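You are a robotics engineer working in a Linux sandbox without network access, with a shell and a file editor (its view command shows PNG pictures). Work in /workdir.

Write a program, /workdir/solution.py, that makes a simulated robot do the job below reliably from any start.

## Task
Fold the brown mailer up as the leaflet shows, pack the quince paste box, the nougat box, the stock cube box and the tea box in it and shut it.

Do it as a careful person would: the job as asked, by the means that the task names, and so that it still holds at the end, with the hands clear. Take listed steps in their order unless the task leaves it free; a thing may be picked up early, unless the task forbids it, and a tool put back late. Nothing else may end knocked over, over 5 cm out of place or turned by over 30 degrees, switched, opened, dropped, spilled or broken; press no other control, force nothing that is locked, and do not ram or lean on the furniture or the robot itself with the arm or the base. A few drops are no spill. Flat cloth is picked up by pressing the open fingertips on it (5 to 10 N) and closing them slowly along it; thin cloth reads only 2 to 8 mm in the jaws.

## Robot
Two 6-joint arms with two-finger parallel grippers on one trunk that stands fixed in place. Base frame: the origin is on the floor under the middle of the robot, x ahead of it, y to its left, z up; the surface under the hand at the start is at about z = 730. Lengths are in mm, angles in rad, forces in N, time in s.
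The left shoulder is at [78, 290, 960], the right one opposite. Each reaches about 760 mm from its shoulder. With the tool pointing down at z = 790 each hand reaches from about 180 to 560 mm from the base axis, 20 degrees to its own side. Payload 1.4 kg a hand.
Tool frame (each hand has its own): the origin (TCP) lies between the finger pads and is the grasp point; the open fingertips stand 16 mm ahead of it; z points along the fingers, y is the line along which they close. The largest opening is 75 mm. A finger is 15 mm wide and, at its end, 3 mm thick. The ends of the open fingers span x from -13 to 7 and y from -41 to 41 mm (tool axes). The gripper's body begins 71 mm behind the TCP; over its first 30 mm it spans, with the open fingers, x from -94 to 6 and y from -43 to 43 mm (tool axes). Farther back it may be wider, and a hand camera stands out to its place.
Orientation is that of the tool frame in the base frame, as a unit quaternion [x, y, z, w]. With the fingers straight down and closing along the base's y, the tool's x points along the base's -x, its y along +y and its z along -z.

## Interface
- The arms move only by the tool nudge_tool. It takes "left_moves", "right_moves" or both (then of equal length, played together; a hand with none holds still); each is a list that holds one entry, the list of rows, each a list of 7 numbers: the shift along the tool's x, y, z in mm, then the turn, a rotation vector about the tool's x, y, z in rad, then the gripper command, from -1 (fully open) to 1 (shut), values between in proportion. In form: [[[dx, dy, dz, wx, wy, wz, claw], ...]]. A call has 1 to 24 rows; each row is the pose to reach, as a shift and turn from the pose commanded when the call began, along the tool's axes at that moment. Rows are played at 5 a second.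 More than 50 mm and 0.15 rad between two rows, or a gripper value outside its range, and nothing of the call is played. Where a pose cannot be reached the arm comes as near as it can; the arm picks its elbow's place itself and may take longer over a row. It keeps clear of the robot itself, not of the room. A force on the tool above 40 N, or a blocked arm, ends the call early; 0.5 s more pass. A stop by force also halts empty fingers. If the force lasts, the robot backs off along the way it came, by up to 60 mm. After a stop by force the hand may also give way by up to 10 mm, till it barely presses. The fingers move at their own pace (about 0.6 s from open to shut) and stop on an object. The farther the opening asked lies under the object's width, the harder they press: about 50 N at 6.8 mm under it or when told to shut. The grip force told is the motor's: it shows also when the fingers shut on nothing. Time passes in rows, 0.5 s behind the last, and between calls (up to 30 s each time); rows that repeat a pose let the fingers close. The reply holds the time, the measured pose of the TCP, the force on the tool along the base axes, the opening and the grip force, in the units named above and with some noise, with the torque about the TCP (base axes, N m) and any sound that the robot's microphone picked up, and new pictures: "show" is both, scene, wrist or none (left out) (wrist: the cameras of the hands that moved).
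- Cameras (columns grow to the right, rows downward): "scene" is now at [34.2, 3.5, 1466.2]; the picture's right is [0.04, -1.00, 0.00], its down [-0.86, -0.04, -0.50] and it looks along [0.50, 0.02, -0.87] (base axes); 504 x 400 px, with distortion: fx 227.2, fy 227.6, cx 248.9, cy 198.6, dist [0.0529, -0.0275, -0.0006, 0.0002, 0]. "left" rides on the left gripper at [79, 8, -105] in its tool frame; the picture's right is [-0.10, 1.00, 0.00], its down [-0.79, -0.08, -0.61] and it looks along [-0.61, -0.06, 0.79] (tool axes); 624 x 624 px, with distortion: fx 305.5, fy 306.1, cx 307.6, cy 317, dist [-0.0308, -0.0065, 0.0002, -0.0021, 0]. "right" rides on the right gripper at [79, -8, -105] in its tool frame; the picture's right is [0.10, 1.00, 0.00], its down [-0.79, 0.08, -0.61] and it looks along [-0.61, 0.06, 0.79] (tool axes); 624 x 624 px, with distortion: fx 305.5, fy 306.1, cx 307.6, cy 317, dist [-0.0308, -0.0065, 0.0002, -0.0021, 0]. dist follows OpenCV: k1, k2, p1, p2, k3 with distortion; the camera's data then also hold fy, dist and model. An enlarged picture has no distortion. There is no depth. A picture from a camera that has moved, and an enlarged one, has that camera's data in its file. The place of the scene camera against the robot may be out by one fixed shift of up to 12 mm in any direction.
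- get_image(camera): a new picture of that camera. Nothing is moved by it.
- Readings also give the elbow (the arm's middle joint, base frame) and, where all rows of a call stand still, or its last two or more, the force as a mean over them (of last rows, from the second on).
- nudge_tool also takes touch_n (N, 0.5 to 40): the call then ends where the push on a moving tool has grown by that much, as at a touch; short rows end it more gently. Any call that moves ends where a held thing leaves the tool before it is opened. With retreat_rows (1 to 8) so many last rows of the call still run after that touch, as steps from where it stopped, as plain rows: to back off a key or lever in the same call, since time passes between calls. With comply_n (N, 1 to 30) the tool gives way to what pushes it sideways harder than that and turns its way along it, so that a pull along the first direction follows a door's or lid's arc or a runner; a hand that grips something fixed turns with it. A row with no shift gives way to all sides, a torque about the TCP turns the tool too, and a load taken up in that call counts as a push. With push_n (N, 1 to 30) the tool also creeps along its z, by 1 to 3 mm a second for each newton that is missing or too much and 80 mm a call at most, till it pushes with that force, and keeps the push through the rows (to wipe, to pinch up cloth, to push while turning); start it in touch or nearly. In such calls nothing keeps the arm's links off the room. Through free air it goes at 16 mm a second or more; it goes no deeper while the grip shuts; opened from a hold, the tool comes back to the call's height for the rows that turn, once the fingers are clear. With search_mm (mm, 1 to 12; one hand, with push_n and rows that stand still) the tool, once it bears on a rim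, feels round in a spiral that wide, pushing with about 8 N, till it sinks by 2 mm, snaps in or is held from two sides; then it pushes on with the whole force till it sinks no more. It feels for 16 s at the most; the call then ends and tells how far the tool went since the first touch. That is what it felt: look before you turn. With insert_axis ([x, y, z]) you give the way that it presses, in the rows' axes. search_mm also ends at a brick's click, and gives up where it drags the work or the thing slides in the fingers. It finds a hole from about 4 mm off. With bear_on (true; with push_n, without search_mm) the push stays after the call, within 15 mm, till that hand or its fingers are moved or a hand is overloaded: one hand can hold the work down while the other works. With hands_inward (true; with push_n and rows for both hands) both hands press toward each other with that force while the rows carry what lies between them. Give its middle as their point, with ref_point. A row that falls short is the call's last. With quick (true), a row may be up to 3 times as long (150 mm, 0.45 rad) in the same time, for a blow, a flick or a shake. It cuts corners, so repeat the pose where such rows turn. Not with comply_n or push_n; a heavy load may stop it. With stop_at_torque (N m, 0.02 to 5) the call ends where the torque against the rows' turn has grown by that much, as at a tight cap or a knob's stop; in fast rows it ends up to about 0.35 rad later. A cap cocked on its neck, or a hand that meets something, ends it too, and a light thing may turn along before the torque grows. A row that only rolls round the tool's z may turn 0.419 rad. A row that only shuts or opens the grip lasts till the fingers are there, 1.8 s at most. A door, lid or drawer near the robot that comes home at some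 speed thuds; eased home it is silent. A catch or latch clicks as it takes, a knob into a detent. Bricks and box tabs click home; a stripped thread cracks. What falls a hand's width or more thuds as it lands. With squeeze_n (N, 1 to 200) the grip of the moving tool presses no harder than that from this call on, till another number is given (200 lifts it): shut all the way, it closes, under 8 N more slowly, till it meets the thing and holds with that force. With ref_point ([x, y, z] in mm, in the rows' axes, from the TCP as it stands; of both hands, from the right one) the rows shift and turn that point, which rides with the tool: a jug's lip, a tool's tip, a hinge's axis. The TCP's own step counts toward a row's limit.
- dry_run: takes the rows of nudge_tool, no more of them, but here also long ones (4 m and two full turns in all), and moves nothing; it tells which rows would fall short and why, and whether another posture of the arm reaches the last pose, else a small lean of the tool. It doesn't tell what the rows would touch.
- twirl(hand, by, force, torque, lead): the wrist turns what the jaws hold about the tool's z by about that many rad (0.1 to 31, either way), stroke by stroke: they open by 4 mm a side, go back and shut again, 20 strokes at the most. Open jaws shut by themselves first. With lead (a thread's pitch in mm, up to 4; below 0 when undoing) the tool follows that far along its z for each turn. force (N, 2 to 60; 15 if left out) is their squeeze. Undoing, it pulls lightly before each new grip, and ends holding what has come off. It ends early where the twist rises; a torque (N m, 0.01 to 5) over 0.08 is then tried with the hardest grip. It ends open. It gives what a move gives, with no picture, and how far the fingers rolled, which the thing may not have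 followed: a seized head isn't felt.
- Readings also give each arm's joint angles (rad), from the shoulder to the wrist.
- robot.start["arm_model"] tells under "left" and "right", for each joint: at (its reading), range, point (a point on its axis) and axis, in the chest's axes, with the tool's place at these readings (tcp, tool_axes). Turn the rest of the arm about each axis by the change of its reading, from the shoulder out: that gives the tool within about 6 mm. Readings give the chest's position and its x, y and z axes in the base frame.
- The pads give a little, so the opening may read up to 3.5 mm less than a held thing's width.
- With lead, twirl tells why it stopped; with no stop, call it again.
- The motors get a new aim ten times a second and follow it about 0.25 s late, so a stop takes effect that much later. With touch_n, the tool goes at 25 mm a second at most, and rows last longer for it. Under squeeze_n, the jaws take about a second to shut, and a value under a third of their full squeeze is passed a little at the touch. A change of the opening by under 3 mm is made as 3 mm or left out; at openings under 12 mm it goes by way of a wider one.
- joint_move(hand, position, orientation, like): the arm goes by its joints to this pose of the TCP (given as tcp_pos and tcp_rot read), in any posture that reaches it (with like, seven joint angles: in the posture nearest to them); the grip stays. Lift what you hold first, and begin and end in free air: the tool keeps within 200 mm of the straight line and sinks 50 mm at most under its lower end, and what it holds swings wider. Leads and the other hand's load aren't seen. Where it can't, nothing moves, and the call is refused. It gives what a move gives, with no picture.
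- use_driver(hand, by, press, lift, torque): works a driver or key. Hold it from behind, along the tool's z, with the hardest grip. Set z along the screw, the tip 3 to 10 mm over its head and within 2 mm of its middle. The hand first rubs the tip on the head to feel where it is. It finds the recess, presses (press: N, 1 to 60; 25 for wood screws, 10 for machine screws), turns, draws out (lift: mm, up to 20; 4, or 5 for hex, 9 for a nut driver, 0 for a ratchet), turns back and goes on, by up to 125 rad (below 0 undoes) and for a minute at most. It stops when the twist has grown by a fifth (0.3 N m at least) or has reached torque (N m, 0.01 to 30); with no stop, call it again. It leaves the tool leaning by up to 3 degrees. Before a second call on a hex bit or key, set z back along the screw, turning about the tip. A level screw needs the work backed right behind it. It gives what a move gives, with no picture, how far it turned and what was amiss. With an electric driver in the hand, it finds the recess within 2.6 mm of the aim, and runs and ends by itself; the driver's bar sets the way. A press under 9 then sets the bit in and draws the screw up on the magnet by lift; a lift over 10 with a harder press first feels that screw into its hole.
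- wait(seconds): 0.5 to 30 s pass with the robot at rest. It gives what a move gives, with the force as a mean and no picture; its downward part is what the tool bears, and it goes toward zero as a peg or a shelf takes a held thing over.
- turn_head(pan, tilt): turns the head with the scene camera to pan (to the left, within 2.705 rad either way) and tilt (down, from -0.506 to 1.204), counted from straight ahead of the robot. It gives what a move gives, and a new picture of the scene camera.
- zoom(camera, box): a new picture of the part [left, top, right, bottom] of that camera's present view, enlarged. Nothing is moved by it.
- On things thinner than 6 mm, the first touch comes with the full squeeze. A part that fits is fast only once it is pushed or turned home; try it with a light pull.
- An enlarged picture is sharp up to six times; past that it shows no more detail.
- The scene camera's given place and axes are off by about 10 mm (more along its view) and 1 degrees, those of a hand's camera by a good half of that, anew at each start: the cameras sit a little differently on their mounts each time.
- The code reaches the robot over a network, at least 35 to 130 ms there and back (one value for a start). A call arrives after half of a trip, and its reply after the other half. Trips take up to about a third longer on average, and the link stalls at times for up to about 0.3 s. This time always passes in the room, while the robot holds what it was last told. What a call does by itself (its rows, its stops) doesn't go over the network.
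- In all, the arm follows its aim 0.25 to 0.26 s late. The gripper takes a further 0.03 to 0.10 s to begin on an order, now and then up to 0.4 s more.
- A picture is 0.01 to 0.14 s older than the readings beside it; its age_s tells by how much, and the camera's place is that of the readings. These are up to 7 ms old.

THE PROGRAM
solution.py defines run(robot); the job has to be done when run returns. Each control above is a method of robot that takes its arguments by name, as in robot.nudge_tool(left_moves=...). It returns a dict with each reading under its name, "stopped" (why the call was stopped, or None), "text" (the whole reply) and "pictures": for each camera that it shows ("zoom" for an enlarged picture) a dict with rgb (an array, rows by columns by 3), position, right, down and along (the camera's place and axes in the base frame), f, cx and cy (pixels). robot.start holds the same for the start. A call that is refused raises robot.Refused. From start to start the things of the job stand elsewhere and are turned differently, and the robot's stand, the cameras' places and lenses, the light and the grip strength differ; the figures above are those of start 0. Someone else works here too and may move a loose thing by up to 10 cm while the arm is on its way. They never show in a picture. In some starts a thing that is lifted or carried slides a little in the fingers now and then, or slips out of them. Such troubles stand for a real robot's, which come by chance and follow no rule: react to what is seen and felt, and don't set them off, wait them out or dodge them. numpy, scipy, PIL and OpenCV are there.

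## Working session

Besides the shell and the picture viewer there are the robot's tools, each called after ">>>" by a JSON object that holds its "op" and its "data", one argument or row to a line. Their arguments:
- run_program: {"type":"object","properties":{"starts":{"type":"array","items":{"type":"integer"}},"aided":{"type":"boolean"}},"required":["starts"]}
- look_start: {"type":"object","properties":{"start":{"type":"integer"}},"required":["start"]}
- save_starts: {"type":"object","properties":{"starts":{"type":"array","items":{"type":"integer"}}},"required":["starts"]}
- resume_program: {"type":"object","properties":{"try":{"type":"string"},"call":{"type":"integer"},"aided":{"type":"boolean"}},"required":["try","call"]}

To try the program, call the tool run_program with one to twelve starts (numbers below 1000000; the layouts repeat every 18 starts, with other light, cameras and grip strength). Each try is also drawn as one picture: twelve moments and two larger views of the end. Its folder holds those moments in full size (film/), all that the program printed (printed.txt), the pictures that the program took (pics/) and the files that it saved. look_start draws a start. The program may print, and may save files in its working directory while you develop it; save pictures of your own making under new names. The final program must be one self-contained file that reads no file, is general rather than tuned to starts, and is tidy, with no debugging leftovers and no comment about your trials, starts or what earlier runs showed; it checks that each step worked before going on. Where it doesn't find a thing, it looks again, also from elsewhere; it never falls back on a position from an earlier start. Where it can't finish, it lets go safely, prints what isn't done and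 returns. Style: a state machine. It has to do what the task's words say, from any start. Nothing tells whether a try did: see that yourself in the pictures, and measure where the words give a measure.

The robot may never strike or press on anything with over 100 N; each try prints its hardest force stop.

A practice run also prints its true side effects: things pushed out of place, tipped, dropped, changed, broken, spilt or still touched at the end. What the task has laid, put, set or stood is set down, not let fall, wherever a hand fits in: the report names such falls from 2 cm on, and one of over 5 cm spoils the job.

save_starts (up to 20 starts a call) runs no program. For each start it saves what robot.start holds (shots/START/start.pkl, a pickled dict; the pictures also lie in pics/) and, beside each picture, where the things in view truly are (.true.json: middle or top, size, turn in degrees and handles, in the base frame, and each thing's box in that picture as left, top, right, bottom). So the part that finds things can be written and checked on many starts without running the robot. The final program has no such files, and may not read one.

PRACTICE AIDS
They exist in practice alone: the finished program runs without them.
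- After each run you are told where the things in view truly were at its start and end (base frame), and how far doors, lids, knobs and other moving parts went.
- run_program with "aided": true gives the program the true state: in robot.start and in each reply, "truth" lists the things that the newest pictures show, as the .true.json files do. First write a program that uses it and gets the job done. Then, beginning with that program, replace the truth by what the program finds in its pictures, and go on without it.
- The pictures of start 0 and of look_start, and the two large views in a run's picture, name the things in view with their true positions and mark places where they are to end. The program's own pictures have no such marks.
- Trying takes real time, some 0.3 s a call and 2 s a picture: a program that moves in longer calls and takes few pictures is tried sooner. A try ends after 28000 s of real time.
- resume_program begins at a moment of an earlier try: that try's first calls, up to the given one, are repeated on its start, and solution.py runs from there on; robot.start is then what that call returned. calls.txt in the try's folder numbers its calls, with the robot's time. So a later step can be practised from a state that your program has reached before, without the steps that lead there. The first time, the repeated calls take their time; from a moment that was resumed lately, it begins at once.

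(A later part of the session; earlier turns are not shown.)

```bash
cd /workdir/dev; cat c_rig.py h_poses.py
```

```text
# ---------------------------------------------------------------- both arms

class Trouble(Exception):
    """A step did not go as planned."""


def body_room(balls):
    """Clearance of the balls from the plate that carries the arms."""
    outside = np.c_[balls[:, 0] - 160, np.abs(balls[:, 2] - 842) - 12].clip(0)
    return (np.linalg.norm(outside, axis=1) - balls[:, 3]).min()


def room_between(a, b):
    return (np.linalg.norm(a[:, None, :3] - b[None, :, :3], axis=2) - a[:, None, 3] - b[None, :, 3]).min()


def wrench(force):
    """A force, with or without a moment, as six numbers."""
    return np.r_[force, np.zeros(6 - len(force))]


def row_of(start, aim, opening):
    step = inv(start) @ aim
    return [*step[:3, 3].tolist(), *log(step[:3, :3]).tolist(), 1 - opening / 37.5]


class Frame:
    """Axes in which tool poses and forces are given; with side -1 they are mirrored from right to left."""

    def __init__(self, origin=np.eye(4), side=1):
        self.origin, self.side = origin @ np.diag([side, 1, 1, 1.0]), side

    def pose(self, T):
        return self.origin @ T @ np.diag([1, self.side, 1, 1.0])

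    def load(self, force):
        R, force = self.origin[:3, :3], wrench(force)
        return np.r_[R @ force[:3], self.side * R @ force[3:]]


class Track:
    """A motion of one hand under construction: rows of joint readings, finger opening and fingertip force."""

    def __init__(self, arm, frame=Frame()):
        self.arm, self.frame, self.rows = arm, frame, []
        self.q, self.opening, self.force = arm.q, arm.opening, arm.force

    def add(self, q, opening=None, force=None):
        self.q = q
        self.opening = self.opening if opening is None else opening
        self.force = self.force if force is None else force
        self.rows.append((self.q, self.opening, self.force))
        return self

    def hold(self, rows=1, opening=None):
        for _ in range(rows):
            self.add(self.q, opening)
        return self

    def press(self, force, rows=3):
        """Changes the force evenly, staying in place."""
        for f in np.linspace(self.force, self.frame.load(force), rows + 1)[1:]:
            self.add(self.q, force=f)
        return self

    def line(self, *poses, step=30.0, turn=0.11, opening=None, force=None):
        """Straight lines through the poses; the opening and the force change evenly along the first one."""
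        for B in map(self.frame.pose, poses):
            A, first = self.arm.tool(self.q), np.r_[self.opening, self.force]
            last = np.r_[self.opening if opening is None else opening, self.force if force is None else self.frame.load(force)]
            distance, angle = gap(A, B)
            n = max(1, math.ceil(max(distance / step, angle / turn) - 1e-3))
            for i in range(1, n + 1):
                q, miss = self.arm.solve(blend(A, B, i / n), self.q)
                if miss > 3:
                    raise Trouble(f"the {self.arm.hand} hand cannot reach {B[:3, 3].round()}")
                now = first + (last - first) * i / n
                self.add(q, now[0], now[1:])
        return self

    def swing(self, goal, opening=None):
        """A move joint by joint to a pose or to joint readings."""
        if np.shape(goal) == (4, 4):
            T = self.frame.pose(goal)
            goal, miss = self.arm.solve(T)
            if miss > 3:
                raise Trouble(f"the {self.arm.hand} hand cannot reach {T[:3, 3].round()}")
        first = self.q
        tools = [self.arm.nominal(first + (goal - first) * t) for t in np.linspace(0, 1, 9)]
        pace = max(max(d / 38, a / 0.115) for d, a in (gap(A, B) for A, B in zip(tools, tools[1:])))
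        n = max(1, math.ceil(8 * max(pace, np.abs(goal - first).max() / 8 / 0.2)))
        for i in range(1, n + 1):
            self.add(first + (goal - first) * i / n, opening)
        return self


class Rig:
    """Sends tracks to the robot, making up for joint friction, and takes pictures."""

    def __init__(self, robot):
        self.robot, self.reply, self.clicks = robot, robot.start, 0
        self.arms = {hand: Arm(hand, robot.start) for hand in SIDE}
        self.scene = {k: v for k, v in robot.start["pictures"]["scene"].items() if k != "rgb"}
        self.size = robot.start["pictures"]["scene"]["rgb"].shape[1::-1]
        self.eye, self.white = camera_pose(self.scene), {}      # the table's tint in each hand's camera

    def track(self, hand, frame=Frame()):
        return Track(self.arms[hand], frame)

    def play(self, *tracks, show=None, carrying=False):
        """Plays the tracks together; raises Trouble where a call is stopped or falls short.

        Card that gives way between the fingers stops a call like a dropped thing, and a crease that snaps stops it like
        a blow; then the rows go on."""
        tracks = [t for t in tracks if t.rows]
        sent = {hand: arm.aim for hand, arm in self.arms.items()}
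        rows, patience = self.aims(tracks), 8
        while rows:
            part = self.in_steps(sent, rows)
            moves = {hand + "_moves": [[row_of(sent[hand], *row[hand]) for row, _ in part]] for hand in rows[0]}
            rows = rows[part[-1][1]:]
            self.reply = self.listen(self.robot.nudge_tool(**moves, show=show if show and not rows else "none"))
            sent.update({hand: aim for hand, (aim, _) in part[-1][0].items()})
            stopped, text = self.reply["stopped"], self.reply["text"]
            if not stopped and "out of reach" not in text:
                continue
            self.anchor(*SIDE)
            row = re.search(r"row (\d+)", stopped or "")
            patience -= 9 if carrying or not row else 1 if "held thing" in stopped else 4 if "force" in stopped else 9
            if patience < 0:
                self.take_over()
                raise Trouble("a move was cut short: " + (stopped or "a pose was out of reach"))
            sent = {hand: read_pose(self.reply, hand) for hand in SIDE}
            played = [row for row, _ in part]
            nearest = np.argmin([max(gap(sent[hand], aim)[0] for hand, (aim, _) in row.items()) for row in played[:int(row.group(1))]])
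            first = min(int(row.group(1)), len(played) - 1) if "held thing" in stopped else nearest
            still = {hand: (arm.aim, arm.opening) for hand, arm in self.arms.items()}
            rows = [{**still, **row} for row in played[first:] + rows]
        return self.reply

    @staticmethod
    def in_steps(sent, rows):
        """The first rows cut into steps that a row may take, each with the number of rows done by it."""
        part, before = [], sent
        for done, row in enumerate(rows):
            n = math.ceil(max(max(d / 48, a / 0.143, 1) for d, a in (gap(before[hand], row[hand][0]) for hand in row)))
            part += [({hand: (blend(before[hand], aim, j / n), w) for hand, (aim, w) in row.items()}, done + (j == n))
                     for j in range(1, n + 1)]
            before = {hand: aim for hand, (aim, _) in row.items()}
        return part[:24]

    @staticmethod
    def aims(tracks):
        """Row by row, the pose and opening to command for each hand."""
        rows = []
        for i in range(max((len(t.rows) for t in tracks), default=0)):
            for track in tracks:
                arm = track.arm
                arm.q, arm.opening, arm.force = track.rows[min(i, len(track.rows) - 1)]
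                q = arm.q + arm.strain(arm.q, arm.force) + arm.trim
                arm.lead = np.clip(arm.lead + (q - arm.sent) / (0.5 * FRICTION), -1, 1)
                arm.sent, arm.aim = q, arm.nominal(q + FRICTION * arm.lead)
            rows.append({t.arm.hand: (t.arm.aim, t.arm.opening) for t in tracks})
        return rows

    def listen(self, reply):
        self.clicks += sum(line.count("click") for line in reply["text"].split("\n") if line.startswith("heard"))
        return reply

    def rest(self, seconds):
        self.reply = self.listen(self.robot.wait(seconds=seconds))

    def anchor(self, *hands):
        """Commands the poses last read: rows count from the pose commanded, which is not told at the start or after a stop."""
        for hand in hands:
            try:
                self.listen(self.robot.joint_move(hand=hand, position=self.reply[hand + "_tcp_pos"],
                                                  orientation=self.reply[hand + "_tcp_rot"], like=self.reply[hand + "_joint angles"]))
            except self.robot.Refused:
                pass

    def take_over(self):
        """Goes on from where the arms read to be."""
        for arm in self.arms.values():
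            arm.q, arm.aim = arm.read_joints(self.reply), read_pose(self.reply, arm.hand)
            arm.sent, arm.lead, arm.force, arm.trim = arm.q, np.zeros(6), np.zeros(6), np.zeros(6)

    def correct(self, hand, gain=0.7):
        """From the next row on, aims the joints past their goals by a share of what they last fell short."""
        arm = self.arms[hand]
        arm.trim = np.clip(arm.trim + gain * (arm.q - arm.read_joints(self.reply)), -TRIM, TRIM)

    def where(self, hand):
        """The true pose of the tool by the last readings."""
        arm = self.arms[hand]
        return arm.tool(arm.read_joints(self.reply))

    def width(self, hand):
        return self.reply[hand + "_gripper_width"]

    def lag(self, hand):
        """How far the tool is from where it is wanted."""
        return self.where(hand)[:3, 3] - self.arms[hand].tool()[:3, 3]

    def look(self, points, margin=20.0):
        """An enlarged scene picture that holds these points."""
        corners = np.concatenate([np.reshape(points, (-1, 3)) + d for d in np.r_[np.eye(3), -np.eye(3)] * margin])
        xy = project(self.scene, self.eye, corners)
        size = np.array(self.size, float)
        half = size / 2 * np.clip((np.ptp(xy, axis=0) / size).max(), 1 / 6, 1)
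        middle = np.clip((xy.min(0) + xy.max(0)) / 2, half, size - half)
        box = np.r_[middle - half, middle + half].round().astype(int).tolist()
        balls = np.concatenate([arm.balls(arm.q, arm.opening) for arm in self.arms.values()])
        return View(self.robot.zoom(camera="scene", box=box)["pictures"]["zoom"], self.eye, balls)

    def hand_view(self, hand):
        """The picture of that hand's camera in the last reply."""
        arm = self.arms[hand]
        view = View(self.reply["pictures"][hand], self.where(hand) @ arm.lens, white=self.white.get(hand))
        view.joints = arm.read_joints(self.reply)
        return view



# ---------------------------------------------------------------- tool poses on the mailer
# All are in the mailer's axes u, v, w and for work from its right side; angles are in degrees.

U = np.array([1.0, 0.0, 0.0])
TIP = (0, 0, 16)
SLACK = (0, 0, 0)


def touching(R, point, place):
    """The tool pose with orientation R that puts this point of the tool at the place."""
    return pose(R, np.array(place, float) - R @ np.array(point, float))


def tilted(azimuth, tilt, roll=0.0):
    """The tool pointing down, tilted toward the azimuth and then rolled about its own z."""
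    return rot(np.array([sind(azimuth), -cosd(azimuth), 0]) * math.radians(tilt)) @ DOWN @ rot([0, 0, math.radians(roll)])


def facing(d, lean):
    """The tool pointing against the direction d, its tail and its camera leaning to the right."""
    return axes(-d * cosd(lean) - U * sind(lean), x=U)


def from_side(pitch, yaw):
    """The tool coming from the right, pitched down, its tail swung toward the front by yaw, its camera in front."""
    return axes(np.array([-cosd(pitch), 0, -sind(pitch)]), x=np.array([0, -1.0, 0])) @ rot([0, -math.radians(yaw), 0])


def slope(angle):
    """The direction that rises toward the front by this angle."""
    return np.array([0, -cosd(angle), sind(angle)])


def swung(angle, r, off):
    """A point r along a flap that is folded by the angle and off behind it: how far out and how far in it lies."""
    return r * cosd(angle) + off * sind(angle), r * sind(angle) - off * cosd(angle)


def slot_key(v, lean, flip, du=0.0, w=-0.4):
    """One fingertip in a slot of the base."""
    R = axes(np.array([lean * sind(9), 0, -cosd(9)]), x=np.array([0, -flip, 0.0]))
    return touching(R, (0, -np.sign(R[2, 1]) * 8.4, 16), (91.7 + du, v, w))


def back_pin(w):
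    """The shut fingertips over the flat back wall."""
    return touching(facing(slope(132), 0), TIP, (25, 73, w))


def front_edge(v, w):
    """One fingertip against the edge of the flat front wall."""
    R = facing(slope(80), 0)
    return touching(R, (0, -np.sign(R[2, 1]) * 25, 16), (35, v, w))


def front_grip(angle, u, r=24, tilt=0):
    """The front wall pinched r from its crease; the angles of the wall and the base count from the table."""
    return touching(facing(slope(angle), 27), TIP, np.array([u, 56.5, 0]) + 113 * slope(tilt) + r * slope(angle))


def front_load(angle, force, moment=0, r=24):
    """The load at the pinch that brings this force and this folding moment to the front crease."""
    return np.r_[force, np.cross(-r * slope(angle), force) - moment * U]


def base_load(tilt, inward, lifting):
    """The force along the tilted base, toward the back crease, and across it."""
    return lifting * slope(tilt + 90) - inward * slope(tilt)


def prop_pose(angle, off=-6.5):
    """The shut fingertips on the inside of the back ear, to bend it backward."""
    out, inward = swung(angle, 44, off)
    R = from_side(37, np.interp(-angle, (60, 140), (0, -25)))
    return touching(R, (0, 0, 14), (95 + out, 60 - inward, np.interp(-angle, (10, 60), (7.5, 14))))


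def ear_pose(end, wall, angle, off=6.5):
    """The shut fingertips on the outside of an ear of the back wall (end 1) or the front wall (end -1)."""
    out, inward = swung(angle, np.interp(angle, (-30, 20), (44, 38)), off)
    if end > 0:
        R = from_side(np.interp(angle, (-60, 0), (40, 44)), np.interp(angle, (0, 150), (2, 35)))
    else:
        R = from_side(np.interp(angle, (0, 90), (50, 70)), np.interp(angle, (0, 150), (10, 25)))
    return touching(R, (0, 0, 14), (95 + out, end * (56.5 + 24 * cosd(wall) - inward * sind(wall)), 24 * sind(wall) + inward * cosd(wall)))


def ear_push(end, wall, angle):
    return np.array([-sind(angle), -end * cosd(angle) * sind(wall), cosd(angle) * cosd(wall)])


def inner_finger(R, opening):
    """The tip of that finger which is nearer to the middle of the mailer, or the upper one."""
    return 0, -np.sign(R[0, 1]) * (opening / 2 + 1.5), 15


def side_pose(outer, inner, opening=0):
    """One fingertip behind the inner wall; the angles of the outer and the inner wall count from flat."""
    out, up = swung(inner, np.interp(outer, (20, 70), (30, 16)), 3.5)
    u = 98.2 + 57.2 * cosd(outer) + 6.8 * cosd((outer + inner) / 2) + out
    w = 57.2 * sind(outer) + 6.8 * sind((outer + inner) / 2) + up
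    R = from_side(np.clip(inner - 40, 35, 90), np.interp(inner, (0, 120), (10, 27)))
    return touching(R, inner_finger(R, opening), (u, -12, w))


def side_push(inner):
    return np.array([-sind(inner), 0, cosd(inner)])


def side_fork(opening, w, tilt=0):
    """The fingers astride the side wall, the outer one against its top; tilted, the inner one leads at its foot."""
    return touching(from_side(90 + tilt, 27 - 0.7 * tilt), TIP, (100.5 - opening / 2 + (57 - w) * sind(tilt), -12, w))


def side_top(u, w):
    """The shut fingertips over the double wall."""
    return touching(from_side(90, 27), TIP, (u, 0, w))


def wing_pose(angle, opening, r=41, off=3.5, give=0.0):
    """The front fingertip behind a wing of the upright lid, the other one behind the lid."""
    R = rot([0, 0, -math.radians(3)]) @ axes(np.array([-cosd(25), 0, -sind(25)]), x=-UP)
    out, inward = swung(angle, r, off)
    return touching(R, (0, -np.sign(R[1, 1]) * (opening / 2 + 1.5), 15), (87.1 + out, 56.5 - give - inward, 115))


def wing_push(angle):
    return np.array([-sind(angle), -cosd(angle), 0])


def on_lid(lid, back, off=HALF):
    """A point of the lid, so far back from the tuck's crease and off its middle plane; at angle 0 it is upright."""
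    return np.array([0, 56.5, 57.3]) + (109.5 - back) * slope(90 - lid) + off * slope(180 - lid)


def on_tuck(lid, tuck, r, off=HALF):
    """A point of the tuck, r from its crease and off its middle plane."""
    return on_lid(lid, 0, 0) + r * slope(90 - lid - tuck) + off * slope(180 - lid - tuck)


def tuck_pinch(tuck, r=29):
    lid = -tuck / 22
    u = 5 + (r - 29) * math.tan(math.radians(27))
    return touching(facing(slope(90 - lid - tuck), 27), TIP, on_tuck(lid, tuck, r, 0) + u * U)


def tuck_load(tuck, moment, down, backward=0.0):
    return np.r_[0, backward, -down, np.cross(-29 * slope(90 - tuck), -down * UP) + moment * U]


def spanning(near, far):
    """The pose that puts the fingertips on these two points, and its opening."""
    y = unit(far - near)
    return touching(facing(np.array([0, -y[2], y[1]]), 33), (4, 0, 16), (near + far) / 2), np.linalg.norm(far - near)


def springing(angle, peak):
    """The share of its full moment with which a crease pushes back at this angle, once it was folded to the peak."""
    return np.clip((angle - 0.57 * peak + 6) / (0.43 * peak + 6), 0, 1)


def corner_load(lid, tuck, near, far, on_near, on_far):
    """The load of two fingertips that press on the tuck and on the lid with these forces."""
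    near_push, far_push = -on_near * slope(180 - lid - tuck), -on_far * slope(180 - lid)
    return np.r_[near_push + far_push, np.cross((near - far) / 2, near_push - far_push)]


def corner_press(lid, tuck, r, clear=0, off=0):
    """Pose, opening and load with one fingertip on the tuck and the other level with it, behind the lid or clear of it."""
    near, back = on_tuck(lid, tuck, r, HALF + off), min(66, -r * cosd(lid + tuck) / cosd(lid))
    far = on_lid(lid, back)
    far += (0, (far[2] - near[2]) * math.tan(math.radians(lid)) + clear, near[2] - far[2])
    on_near = 220 / r * springing(tuck, 86)
    on_far = 0 if clear else max(0, min(240, 17 * lid) - on_near * (r + 109.5 * cosd(tuck))) / (109.5 - back)
    load = corner_load(lid, tuck, near, far, on_near, on_far)
    if clear:
        far[1] = max(far[1], near[1] + 46)
    return *spanning(near, far), load


def lid_pinch(lid, opening):
    """The lid and the tuck, folded flat on it, between the fingertips."""
    return spanning(on_lid(lid, 33, HALF - opening), on_lid(lid, 33))[0]


def corner_cradle(lid, tuck, back=40):
    """Pose, opening and load with one fingertip on the tuck and one on the lid, both folded farther before."""
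    near, far = on_tuck(lid, tuck, 34), on_lid(lid, back)
    on_near = 220 / 34 * springing(tuck, 168)
    on_far = max(0, 236 * springing(lid, 62) - on_near * (34 + 109.5 * cosd(tuck))) / (109.5 - back)
    return *spanning(near, far), corner_load(lid, tuck, near, far, on_near, on_far)


def lid_press(lid, pitch):
    """One fingertip on the lid, the other one swung round it by pitch."""
    far = on_lid(lid, 40)
    return spanning(far - 55 * slope(90 + pitch), far)[0]


def box_grasp(name, tilt, depth=14):
    """In the box's axes: the fingers across the box, the tail and the camera leaning toward -x by tilt."""
    R = rot([0, -math.radians(tilt), 0]) @ DOWN
    return touching(R, TIP, (4 * sind(tilt), 0, BOXES[name][2] / 2 - depth + 6 * abs(sind(tilt))))
```

```bash
cd /workdir/dev; cat e_blank.py e_room.py d_view.py
```

```text
# ---------------------------------------------------------------- the mailer

HALF = 1.4                                          # half the thickness of the card


def mirror(points, u=1, v=1):
    return [(a * u, b * v) for a, b in points]


def make_panels():
    """name: (parent, point on the crease, crease axis, outline), with u to the right and v toward the lid.

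    The crease between base and back wall stays on the table, and the angles of both are counted from the table."""
    ear = [(95, 59.5), (143.5, 59.5), (147.2, 63.2), (147.2, 95.2), (122.3, 109.3), (95, 110.8)]
    wing = [(87.5, 116.5), (95.5, 117.8), (103.3, 121.5), (109.8, 126.8), (119.5, 137.4), (127.5, 149),
            (135.2, 163.6), (135.2, 200.5), (87.5, 216.8)]
    tuck = [(82.5, 223.3), (82.5, 253), (81.2, 260.5), (75.2, 269), (68.4, 273), (60, 274.6)]
    front = [(95, -56.5), (95, -112.9), (10.8, -112.9), (8.8, -106.8), (4, -102.5)]
    outer = [(98.2, 56.5), (104, 57.9), (155.4, 57.9)]
    top = [(155.4, 53.6), (162.2, 53.6)]
    inner = [(162.2, 53.6), (217, 50.6), (217, 40.3), (219.9, 38), (219.9, 20.5), (217, 18.3)]
    panels = {
        "base": (None, (0, 56.5), (-1, 0), [(-98.2, -56.5), (98.2, -56.5), (98.2, 56.5), (-98.2, 56.5)]),
        "front": ("base", (0, -56.5), (-1, 0), front + mirror(front, -1)[::-1]),
        "back": (None, (0, 56.5), (1, 0), [(-95, 56.5), (95, 56.5), (95, 113.8), (-95, 113.8)]),
        "lid": ("back", (0, 113.8), (1, 0), [(-87.5, 113.8), (87.5, 113.8), (87.5, 223.3), (-87.5, 223.3)]),
        "tuck": ("lid", (0, 223.3), (1, 0), tuck + mirror(tuck, -1)[::-1])}
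    for hand, side in SIDE.items():
        s = -side
        panels[hand + " front ear"] = ("front", (95 * s, 0), (0, -s), mirror(ear, s, -1))
        panels[hand + " back ear"] = ("back", (95 * s, 0), (0, -s), mirror(ear, s))
        panels[hand + " wing"] = ("lid", (87.1 * s, 0), (0, -s), mirror(wing, s))
        parent = "base"
        for name, half in ((" outer", outer), (" top", top), (" inner", inner)):
            panels[hand + name] = (parent, (half[0][0] * s, 0), (0, -s), mirror(half, s) + mirror(half, s, -1)[::-1])
            parent = hand + name
    return panels


PANELS = make_panels()


def panel_poses(base, angles):
    """For each panel, the transform from the flat blank to the room; angles in degrees."""
    poses, base = {}, shifted(base, -113 * sind(min(angles.get("base", 0), 0)) * UP)      # tipped forward, it rests on its front
    for name, (parent, point, axis, _) in PANELS.items():
        poses[name] = poses.get(parent, base)
        if angles.get(name):
            poses[name] = poses[name] @ hinge(np.r_[point, 0.0], np.r_[axis, 0.0], math.radians(angles[name]))
    return poses


def make_edges():
    """Points along the edges of both faces of all panels: the panel's number, the point and the edge's direction."""
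    found = []
    for k, (_, _, _, outline) in enumerate(PANELS.values()):
        for a, b in zip(np.array(outline, float), np.roll(outline, -1, 0)):
            length = np.linalg.norm(b - a)
            t, count = (b - a) / length, int(length / 4) * (length >= 5)
            found += [(k, *a + t * (1.5 + (i + 0.5) / count * (length - 3)), w, *t, 0) for i in range(count) for w in (HALF, -HALF)]
    found = np.array(found)
    return found[:, 0].astype(int), found[:, 1:4], found[:, 4:]


EDGE_PANEL, EDGE_POINT, EDGE_WAY = make_edges()
BLANK_MIDDLE = np.array([0.0, 60.0])


def edge_points(poses, chosen=slice(None), along=0.0):
    T = np.array(list(poses.values()))[EDGE_PANEL[chosen]]
    return np.einsum("nij,nj->ni", T[:, :3, :3], EDGE_POINT[chosen] + along * EDGE_WAY[chosen]) + T[:, :3, 3]


def draw_mailer(view, camera, poses):
    """Where the mailer would show in the picture: a mask of twice the picture's size."""
    mask = np.zeros((2 * view.height, 2 * view.width), "u1")
    for name, T in poses.items():
        outline = np.array(PANELS[name][3], float)
        faces = [view.project(carry(T, np.c_[outline, np.full(len(outline), w)]), camera) for w in (HALF, -HALF)]
        a, b = [((2 * face + 0.5).clip(-4000, 4000) * 8).round().astype("i4") for face in faces]
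        for shape in [a, b, *np.stack([a, b, np.roll(b, 1, 0), np.roll(a, 1, 0)], 1)]:
            cv2.fillPoly(mask, [shape], 1, shift=3)
    return mask


def covered(mask, xy):
    x, y = np.moveaxis((2 * xy + 0.5).round().astype(int), -1, 0)
    return mask[y.clip(0, len(mask) - 1), x.clip(0, mask.shape[1] - 1)] > 0


def expected_rim(view, camera, poses):
    """The edge points that should stand out against the room: their numbers, pixels and outward directions."""
    P = edge_points(poses)
    at = view.project(P, camera)
    t = view.project(edge_points(poses, along=1.0), camera) - at
    n = np.c_[t[:, 1], -t[:, 0]] / (np.linalg.norm(t, axis=1)[:, None] + 1e-9)
    mask = draw_mailer(view, camera, poses)
    n[covered(mask, at + 4 * n)] *= -1
    good = ~np.any([covered(mask, at + d * n) for d in (1.2, 3, 6, 9)], 0) & covered(mask, at - 3 * n)
    twin = np.arange(len(at)) ^ 1
    good &= ~(good[twin] & (((at[twin] - at) * n).sum(1) > 0))
    good &= view.inside(at) & ((P - camera[:3, 3]) @ camera[:3, 2] > 20) & view.in_sight(P)
    return np.flatnonzero(good), at[good], n[good]


def find_rim(view, camera, poses, reach):
    """Where the mailer's rim shows within reach pixels of its expected place, and how many points were looked for."""
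    chosen, at, n = expected_rim(view, camera, poses)
    s = np.arange(-reach - 3, reach + 3.01, 0.5)
    profile = sample(view.warmth, at[:, None] + s[None, :, None] * n[:, None])
    fall, s = profile[:, :-4] - profile[:, 4:], s[2:-2]
    k = np.argmax((fall * (1 - 0.3 * (s / (reach + 2)) ** 2))[:, 4:-4], 1) + 4
    i, around = np.arange(len(at)), np.arange(-4, 5)
    weight = np.clip(fall[i[:, None], k[:, None] + around] - 0.4 * fall[i, k][:, None], 1e-6, None)
    edge = at + (s[k] + (weight * around * 0.5).sum(1) / weight.sum(1))[:, None] * n
    card, beside = sample(view.grey, edge - 3 * n), sample(view.grey, edge + 3 * n)
    good = view.inside(edge) & (fall[i, k] > 0.1 * card + 3) & (beside > 0.55 * card)
    return (chosen[good], edge[good], n[good]), len(chosen)


def rim_misses(view, camera, poses, rim):
    chosen, edge, n = rim
    return ((view.project(edge_points(poses, chosen), camera) - edge) * n).sum(1)


def fit_rim(view, model, spread, reaches):
    """Fits model(x) -> (camera, panel poses) to the rim, x being expected within spread of zero.

    Gives x, the rim found and its share of the rim looked for."""
    x = np.zeros(len(spread))
    for reach in reaches:
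        rim, wanted = find_rim(view, *model(x), reach)
        if len(rim[0]) < 25:
            return x, tuple(part[:0] for part in rim), 0.0
        x = least_squares(lambda x: np.r_[rim_misses(view, *model(x), rim), x / spread * reach / 8], x,
                          loss="cauchy", f_scale=reach / 6, x_scale=spread, max_nfev=12).x
    good = np.abs(rim_misses(view, *model(x), rim)) < 1.2
    return x, tuple(part[good] for part in rim), good.sum() / wanted


def blank_mask(points_per_mm, centre, size, yaw=0.0):
    """The flat blank turned by yaw about a point of it that lies mid-picture; rows follow x."""
    mask = np.zeros((size, size), "u1")
    for _, _, _, outline in PANELS.values():
        xy = (np.array(outline) - centre) @ rot([0, 0, yaw])[:2, :2].T * points_per_mm + size // 2
        cv2.fillPoly(mask, [xy[:, ::-1].round().astype("i4")], 1)
    return mask


def spot_blank(view):
    """The rough pose of the flat blank, searched for over the whole table, and how well it matches."""
    x, y = np.arange(-200, 1100, 5.0), np.arange(-900, 900, 5.0)
    card = view.from_above(view.likeness("card"), x, y, TABLE + 2 * HALF)
    best = (-1e9,)
    for yaw in np.radians(np.arange(0, 360, 4)):
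        mask = blank_mask(0.2, BLANK_MIDDLE, 111, yaw)
        pattern = (2.0 * mask - cv2.dilate(mask, np.ones((11, 11), "u1"))).astype("f4")
        _, score, _, (j, i) = cv2.minMaxLoc(cv2.matchTemplate(card, pattern, cv2.TM_CCORR))
        best = max(best, (score / mask.sum(), x[i + 55], y[j + 55], yaw))
    return flat_pose(*best[1:], TABLE + HALF) @ pose(None, (*-BLANK_MIDDLE, 0)), best[0]


def moved(base, x):
    return base @ flat_pose(*x, 0)


def fit_mailer(view, base, angles, loose=(), reaches=(14, 8, 4, 3)):
    """The exact pose of the mailer near this one, with the angles of the loose panels, and the share of its rim seen."""
    def state(x):
        return moved(base, x[:3]), {**angles, **{name: angles.get(name, 0) + d for name, d in zip(loose, x[3:])}}

    x, _, share = fit_rim(view, lambda x: (view.camera, panel_poses(*state(x))), np.r_[30, 30, 0.2, [10] * len(loose)], reaches)
    return *state(x), share


def spot_mailer(view, base, angles):
    """The rough pose of the partly folded mailer within about 130 mm and 40 degrees of this one."""
    card = cv2.resize(view.likeness("card"), None, fx=0.25, fy=0.25, interpolation=cv2.INTER_AREA)
    for turns, reach in ((np.arange(-40, 41, 8), 130), (np.arange(-8, 9, 2), 30)):
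        middle = edge_points(panel_poses(base, angles)).mean(0)
        scale = (view.project(middle + np.eye(3)[:2]) - view.project(middle)).T / 4      # pixels per mm along x and y
        border, best = int(reach * np.abs(scale).max()) + 1, (-np.inf,)
        padded = cv2.copyMakeBorder(card, *[border] * 4, cv2.BORDER_CONSTANT, value=0)
        for turn in turns:
            turned = hinge(middle, UP, math.radians(turn)) @ base
            mask = draw_mailer(view, view.camera, panel_poses(turned, angles)).astype("f4")
            mask = cv2.resize(mask, card.shape[::-1], interpolation=cv2.INTER_AREA)
            pattern = 2 * mask - cv2.dilate(mask, np.ones((9, 9), "u1"))
            _, score, _, at = cv2.minMaxLoc(cv2.matchTemplate(padded, pattern, cv2.TM_CCORR))
            best = max(best, (score / (mask.sum() + 1), turn, at, turned), key=lambda found: found[0])
        base = shifted(best[3], np.r_[np.linalg.solve(scale, np.subtract(best[2], border)), 0])
    return base


def card_shown(view, base, angles, name, trial):
    """The share of card in that part of the picture where the panel would show only at the trial angle."""
    now, then = (draw_mailer(view, view.camera, panel_poses(base, a))[::2, ::2] for a in (angles, {**angles, name: trial}))
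    only = (then > 0) & (cv2.dilate(now, np.ones((9, 9), "u1")) == 0)
    return view.likeness("card")[only].mean() if only.sum() > 30 else 0.0


def agreement(view, base, angles):
    """How well the mailer in this shape covers the card in the picture, from 0 to 1."""
    mask, card = draw_mailer(view, view.camera, panel_poses(base, angles))[::2, ::2], view.likeness("card")
    return 2 * (mask * card).sum() / (mask.sum() + card.sum() + 1)


def room_to_panels(balls, poses):
    """The clearance of the balls from the mailer."""
    room = np.inf
    for name, T in poses.items():
        P, a = carry(inv(T), balls[:, :3]), np.array(PANELS[name][3], float)
        edge, to = np.roll(a, -1, 0) - a, P[:, None, :2] - a
        along = np.clip((to * edge).sum(2) / (edge * edge).sum(1), 0, 1)
        beside = np.linalg.norm(to - along[..., None] * edge, axis=2).min(1)
        turn = edge[:, 0] * to[..., 1] - edge[:, 1] * to[..., 0]
        crossing = ((to[..., 1] >= 0) != (to[..., 1] >= edge[:, 1])) & (turn * edge[:, 1] > 0)
        beside[crossing.sum(1) % 2 == 1] = 0
        room = min(room, (np.hypot(beside, P[:, 2]) - balls[:, 3]).min() - HALF)
    return room


def corners(base, angles):
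    """The corners of all panels."""
    return np.concatenate([carry(T, [(u, v, 0) for u, v in PANELS[name][3]]) for name, T in panel_poses(base, angles).items()])


def standing(x, y, turn):
    """The pose of the mailer with its base at x, y and its lid turned from straight ahead by so many degrees."""
    return flat_pose(x, y, math.radians(turn - 90), TABLE + HALF)


# ---------------------------------------------------------------- pictures

TINTS = {"card": (0.20, 0.305), "quince paste box": (0.56, 0.07), "nougat box": (-0.19, -0.26),
         "stock cube box": (0.18, 1.0), "tea box": (-0.29, 0.29)}   # log red/green, log green/blue against the table


def project(lens, camera, P):
    X = (np.asarray(P, float) - camera[:3, 3]) @ camera[:3, :3]
    z = np.maximum(X[..., 2], 5)
    x, y = X[..., 0] / z, X[..., 1] / z
    if lens.get("dist") is not None:
        k1, k2, p1, p2, k3 = lens["dist"]
        r = np.minimum(x * x + y * y, 2.5)
        g = 1 + r * (k1 + r * (k2 + r * k3))
        x, y = x * g + 2 * p1 * x * y + p2 * (r + 2 * x * x), y * g + p1 * (r + 2 * y * y) + 2 * p2 * x * y
    return np.stack([x * lens["f"] + lens["cx"], y * lens.get("fy", lens["f"]) + lens["cy"]], -1)


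def sample(image, xy):
    return map_coordinates(image, [xy[..., 1], xy[..., 0]], order=1, mode="nearest")


class View:
    """A picture with the true pose of its camera."""

    def __init__(self, picture, camera, balls=np.zeros((0, 4)), white=None):
        self.lens = {k: picture[k] for k in ("f", "fy", "cx", "cy", "dist") if k in picture}
        self.rgb, self.camera, self.balls = picture["rgb"], camera, balls
        self.height, self.width = self.rgb.shape[:2]
        smooth = cv2.GaussianBlur(self.rgb.astype("f4"), (0, 0), 0.7)
        self.grey, self.warmth = smooth.mean(2), smooth[..., 0] - smooth[..., 2]
        logs = np.log(smooth + 4)
        self.chroma = logs[..., :2] - logs[..., 1:]
        self.white = white

    def project(self, P, camera=None):
        return project(self.lens, self.camera if camera is None else camera, P)

    def inside(self, xy, border=3):
        x, y = xy[..., 0], xy[..., 1]
        return (x > border) & (x < self.width - 1 - border) & (y > border) & (y < self.height - 1 - border)

    def in_sight(self, P):
        """Which of the points are neither behind an arm or the arms' plate nor seen close beside them."""
        eye = self.camera[:3, 3]
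        rays, to = P - eye, self.balls[:, :3] - eye
        rays /= np.linalg.norm(rays, axis=1)[:, None]
        past_plate = (eye[0] + rays[:, 0] * (854 - eye[2]) / rays[:, 2] > 180) | (eye[0] > 180)
        return ((to * to).sum(1) - (rays @ to.T) ** 2 > (self.balls[:, 3] + 5) ** 2).all(1) & past_plate

    def balance(self):
        """The tint of the table: that of the least warm of the not too dark pixels round the picture's middle."""
        if self.white is None:
            around = self.grey > 0.6 * np.median(self.grey)
            around[self.height // 5:-self.height // 5, self.width // 5:-self.width // 5] = False
            chroma = self.chroma[::3, ::3][around[::3, ::3]]
            chroma = chroma[chroma.sum(1) < np.percentile(chroma.sum(1), 18) + 0.22]
            self.white = np.median(chroma, 0)
        return self.white

    def likeness(self, name):
        """Per pixel, 1 for the tint of this thing and 0 for colourless or other tints."""
        tint, chroma = np.array(TINTS[name], "f4"), self.chroma - self.balance()
        size = np.linalg.norm(tint)
        along = chroma @ tint / size ** 2
        across = np.abs(chroma[..., 0] * tint[1] - chroma[..., 1] * tint[0]) / size
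        if name == "card":
            fits = np.clip((2.1 - along) / 0.3, 0, 1) * np.clip((0.144 - across) / 0.05, 0, 1)
        else:
            fits = np.clip((0.1 + 0.15 * size * along - across) / 0.05, 0, 1)
        return (np.clip((along - 0.35) / 0.3, 0, 1) * fits).astype("f4")

    def from_above(self, image, x, y, z, yaw=0.0):
        """The image laid on a level plane; rows follow x and columns y, both turned by yaw."""
        X, Y = np.meshgrid(x, y, indexing="ij")
        xy = self.project(np.stack([X, Y, np.full(X.shape, z)], -1) @ rot([0, 0, yaw]).T).astype("f4")
        return cv2.remap(image, xy[..., 0], xy[..., 1], cv2.INTER_LINEAR)
```

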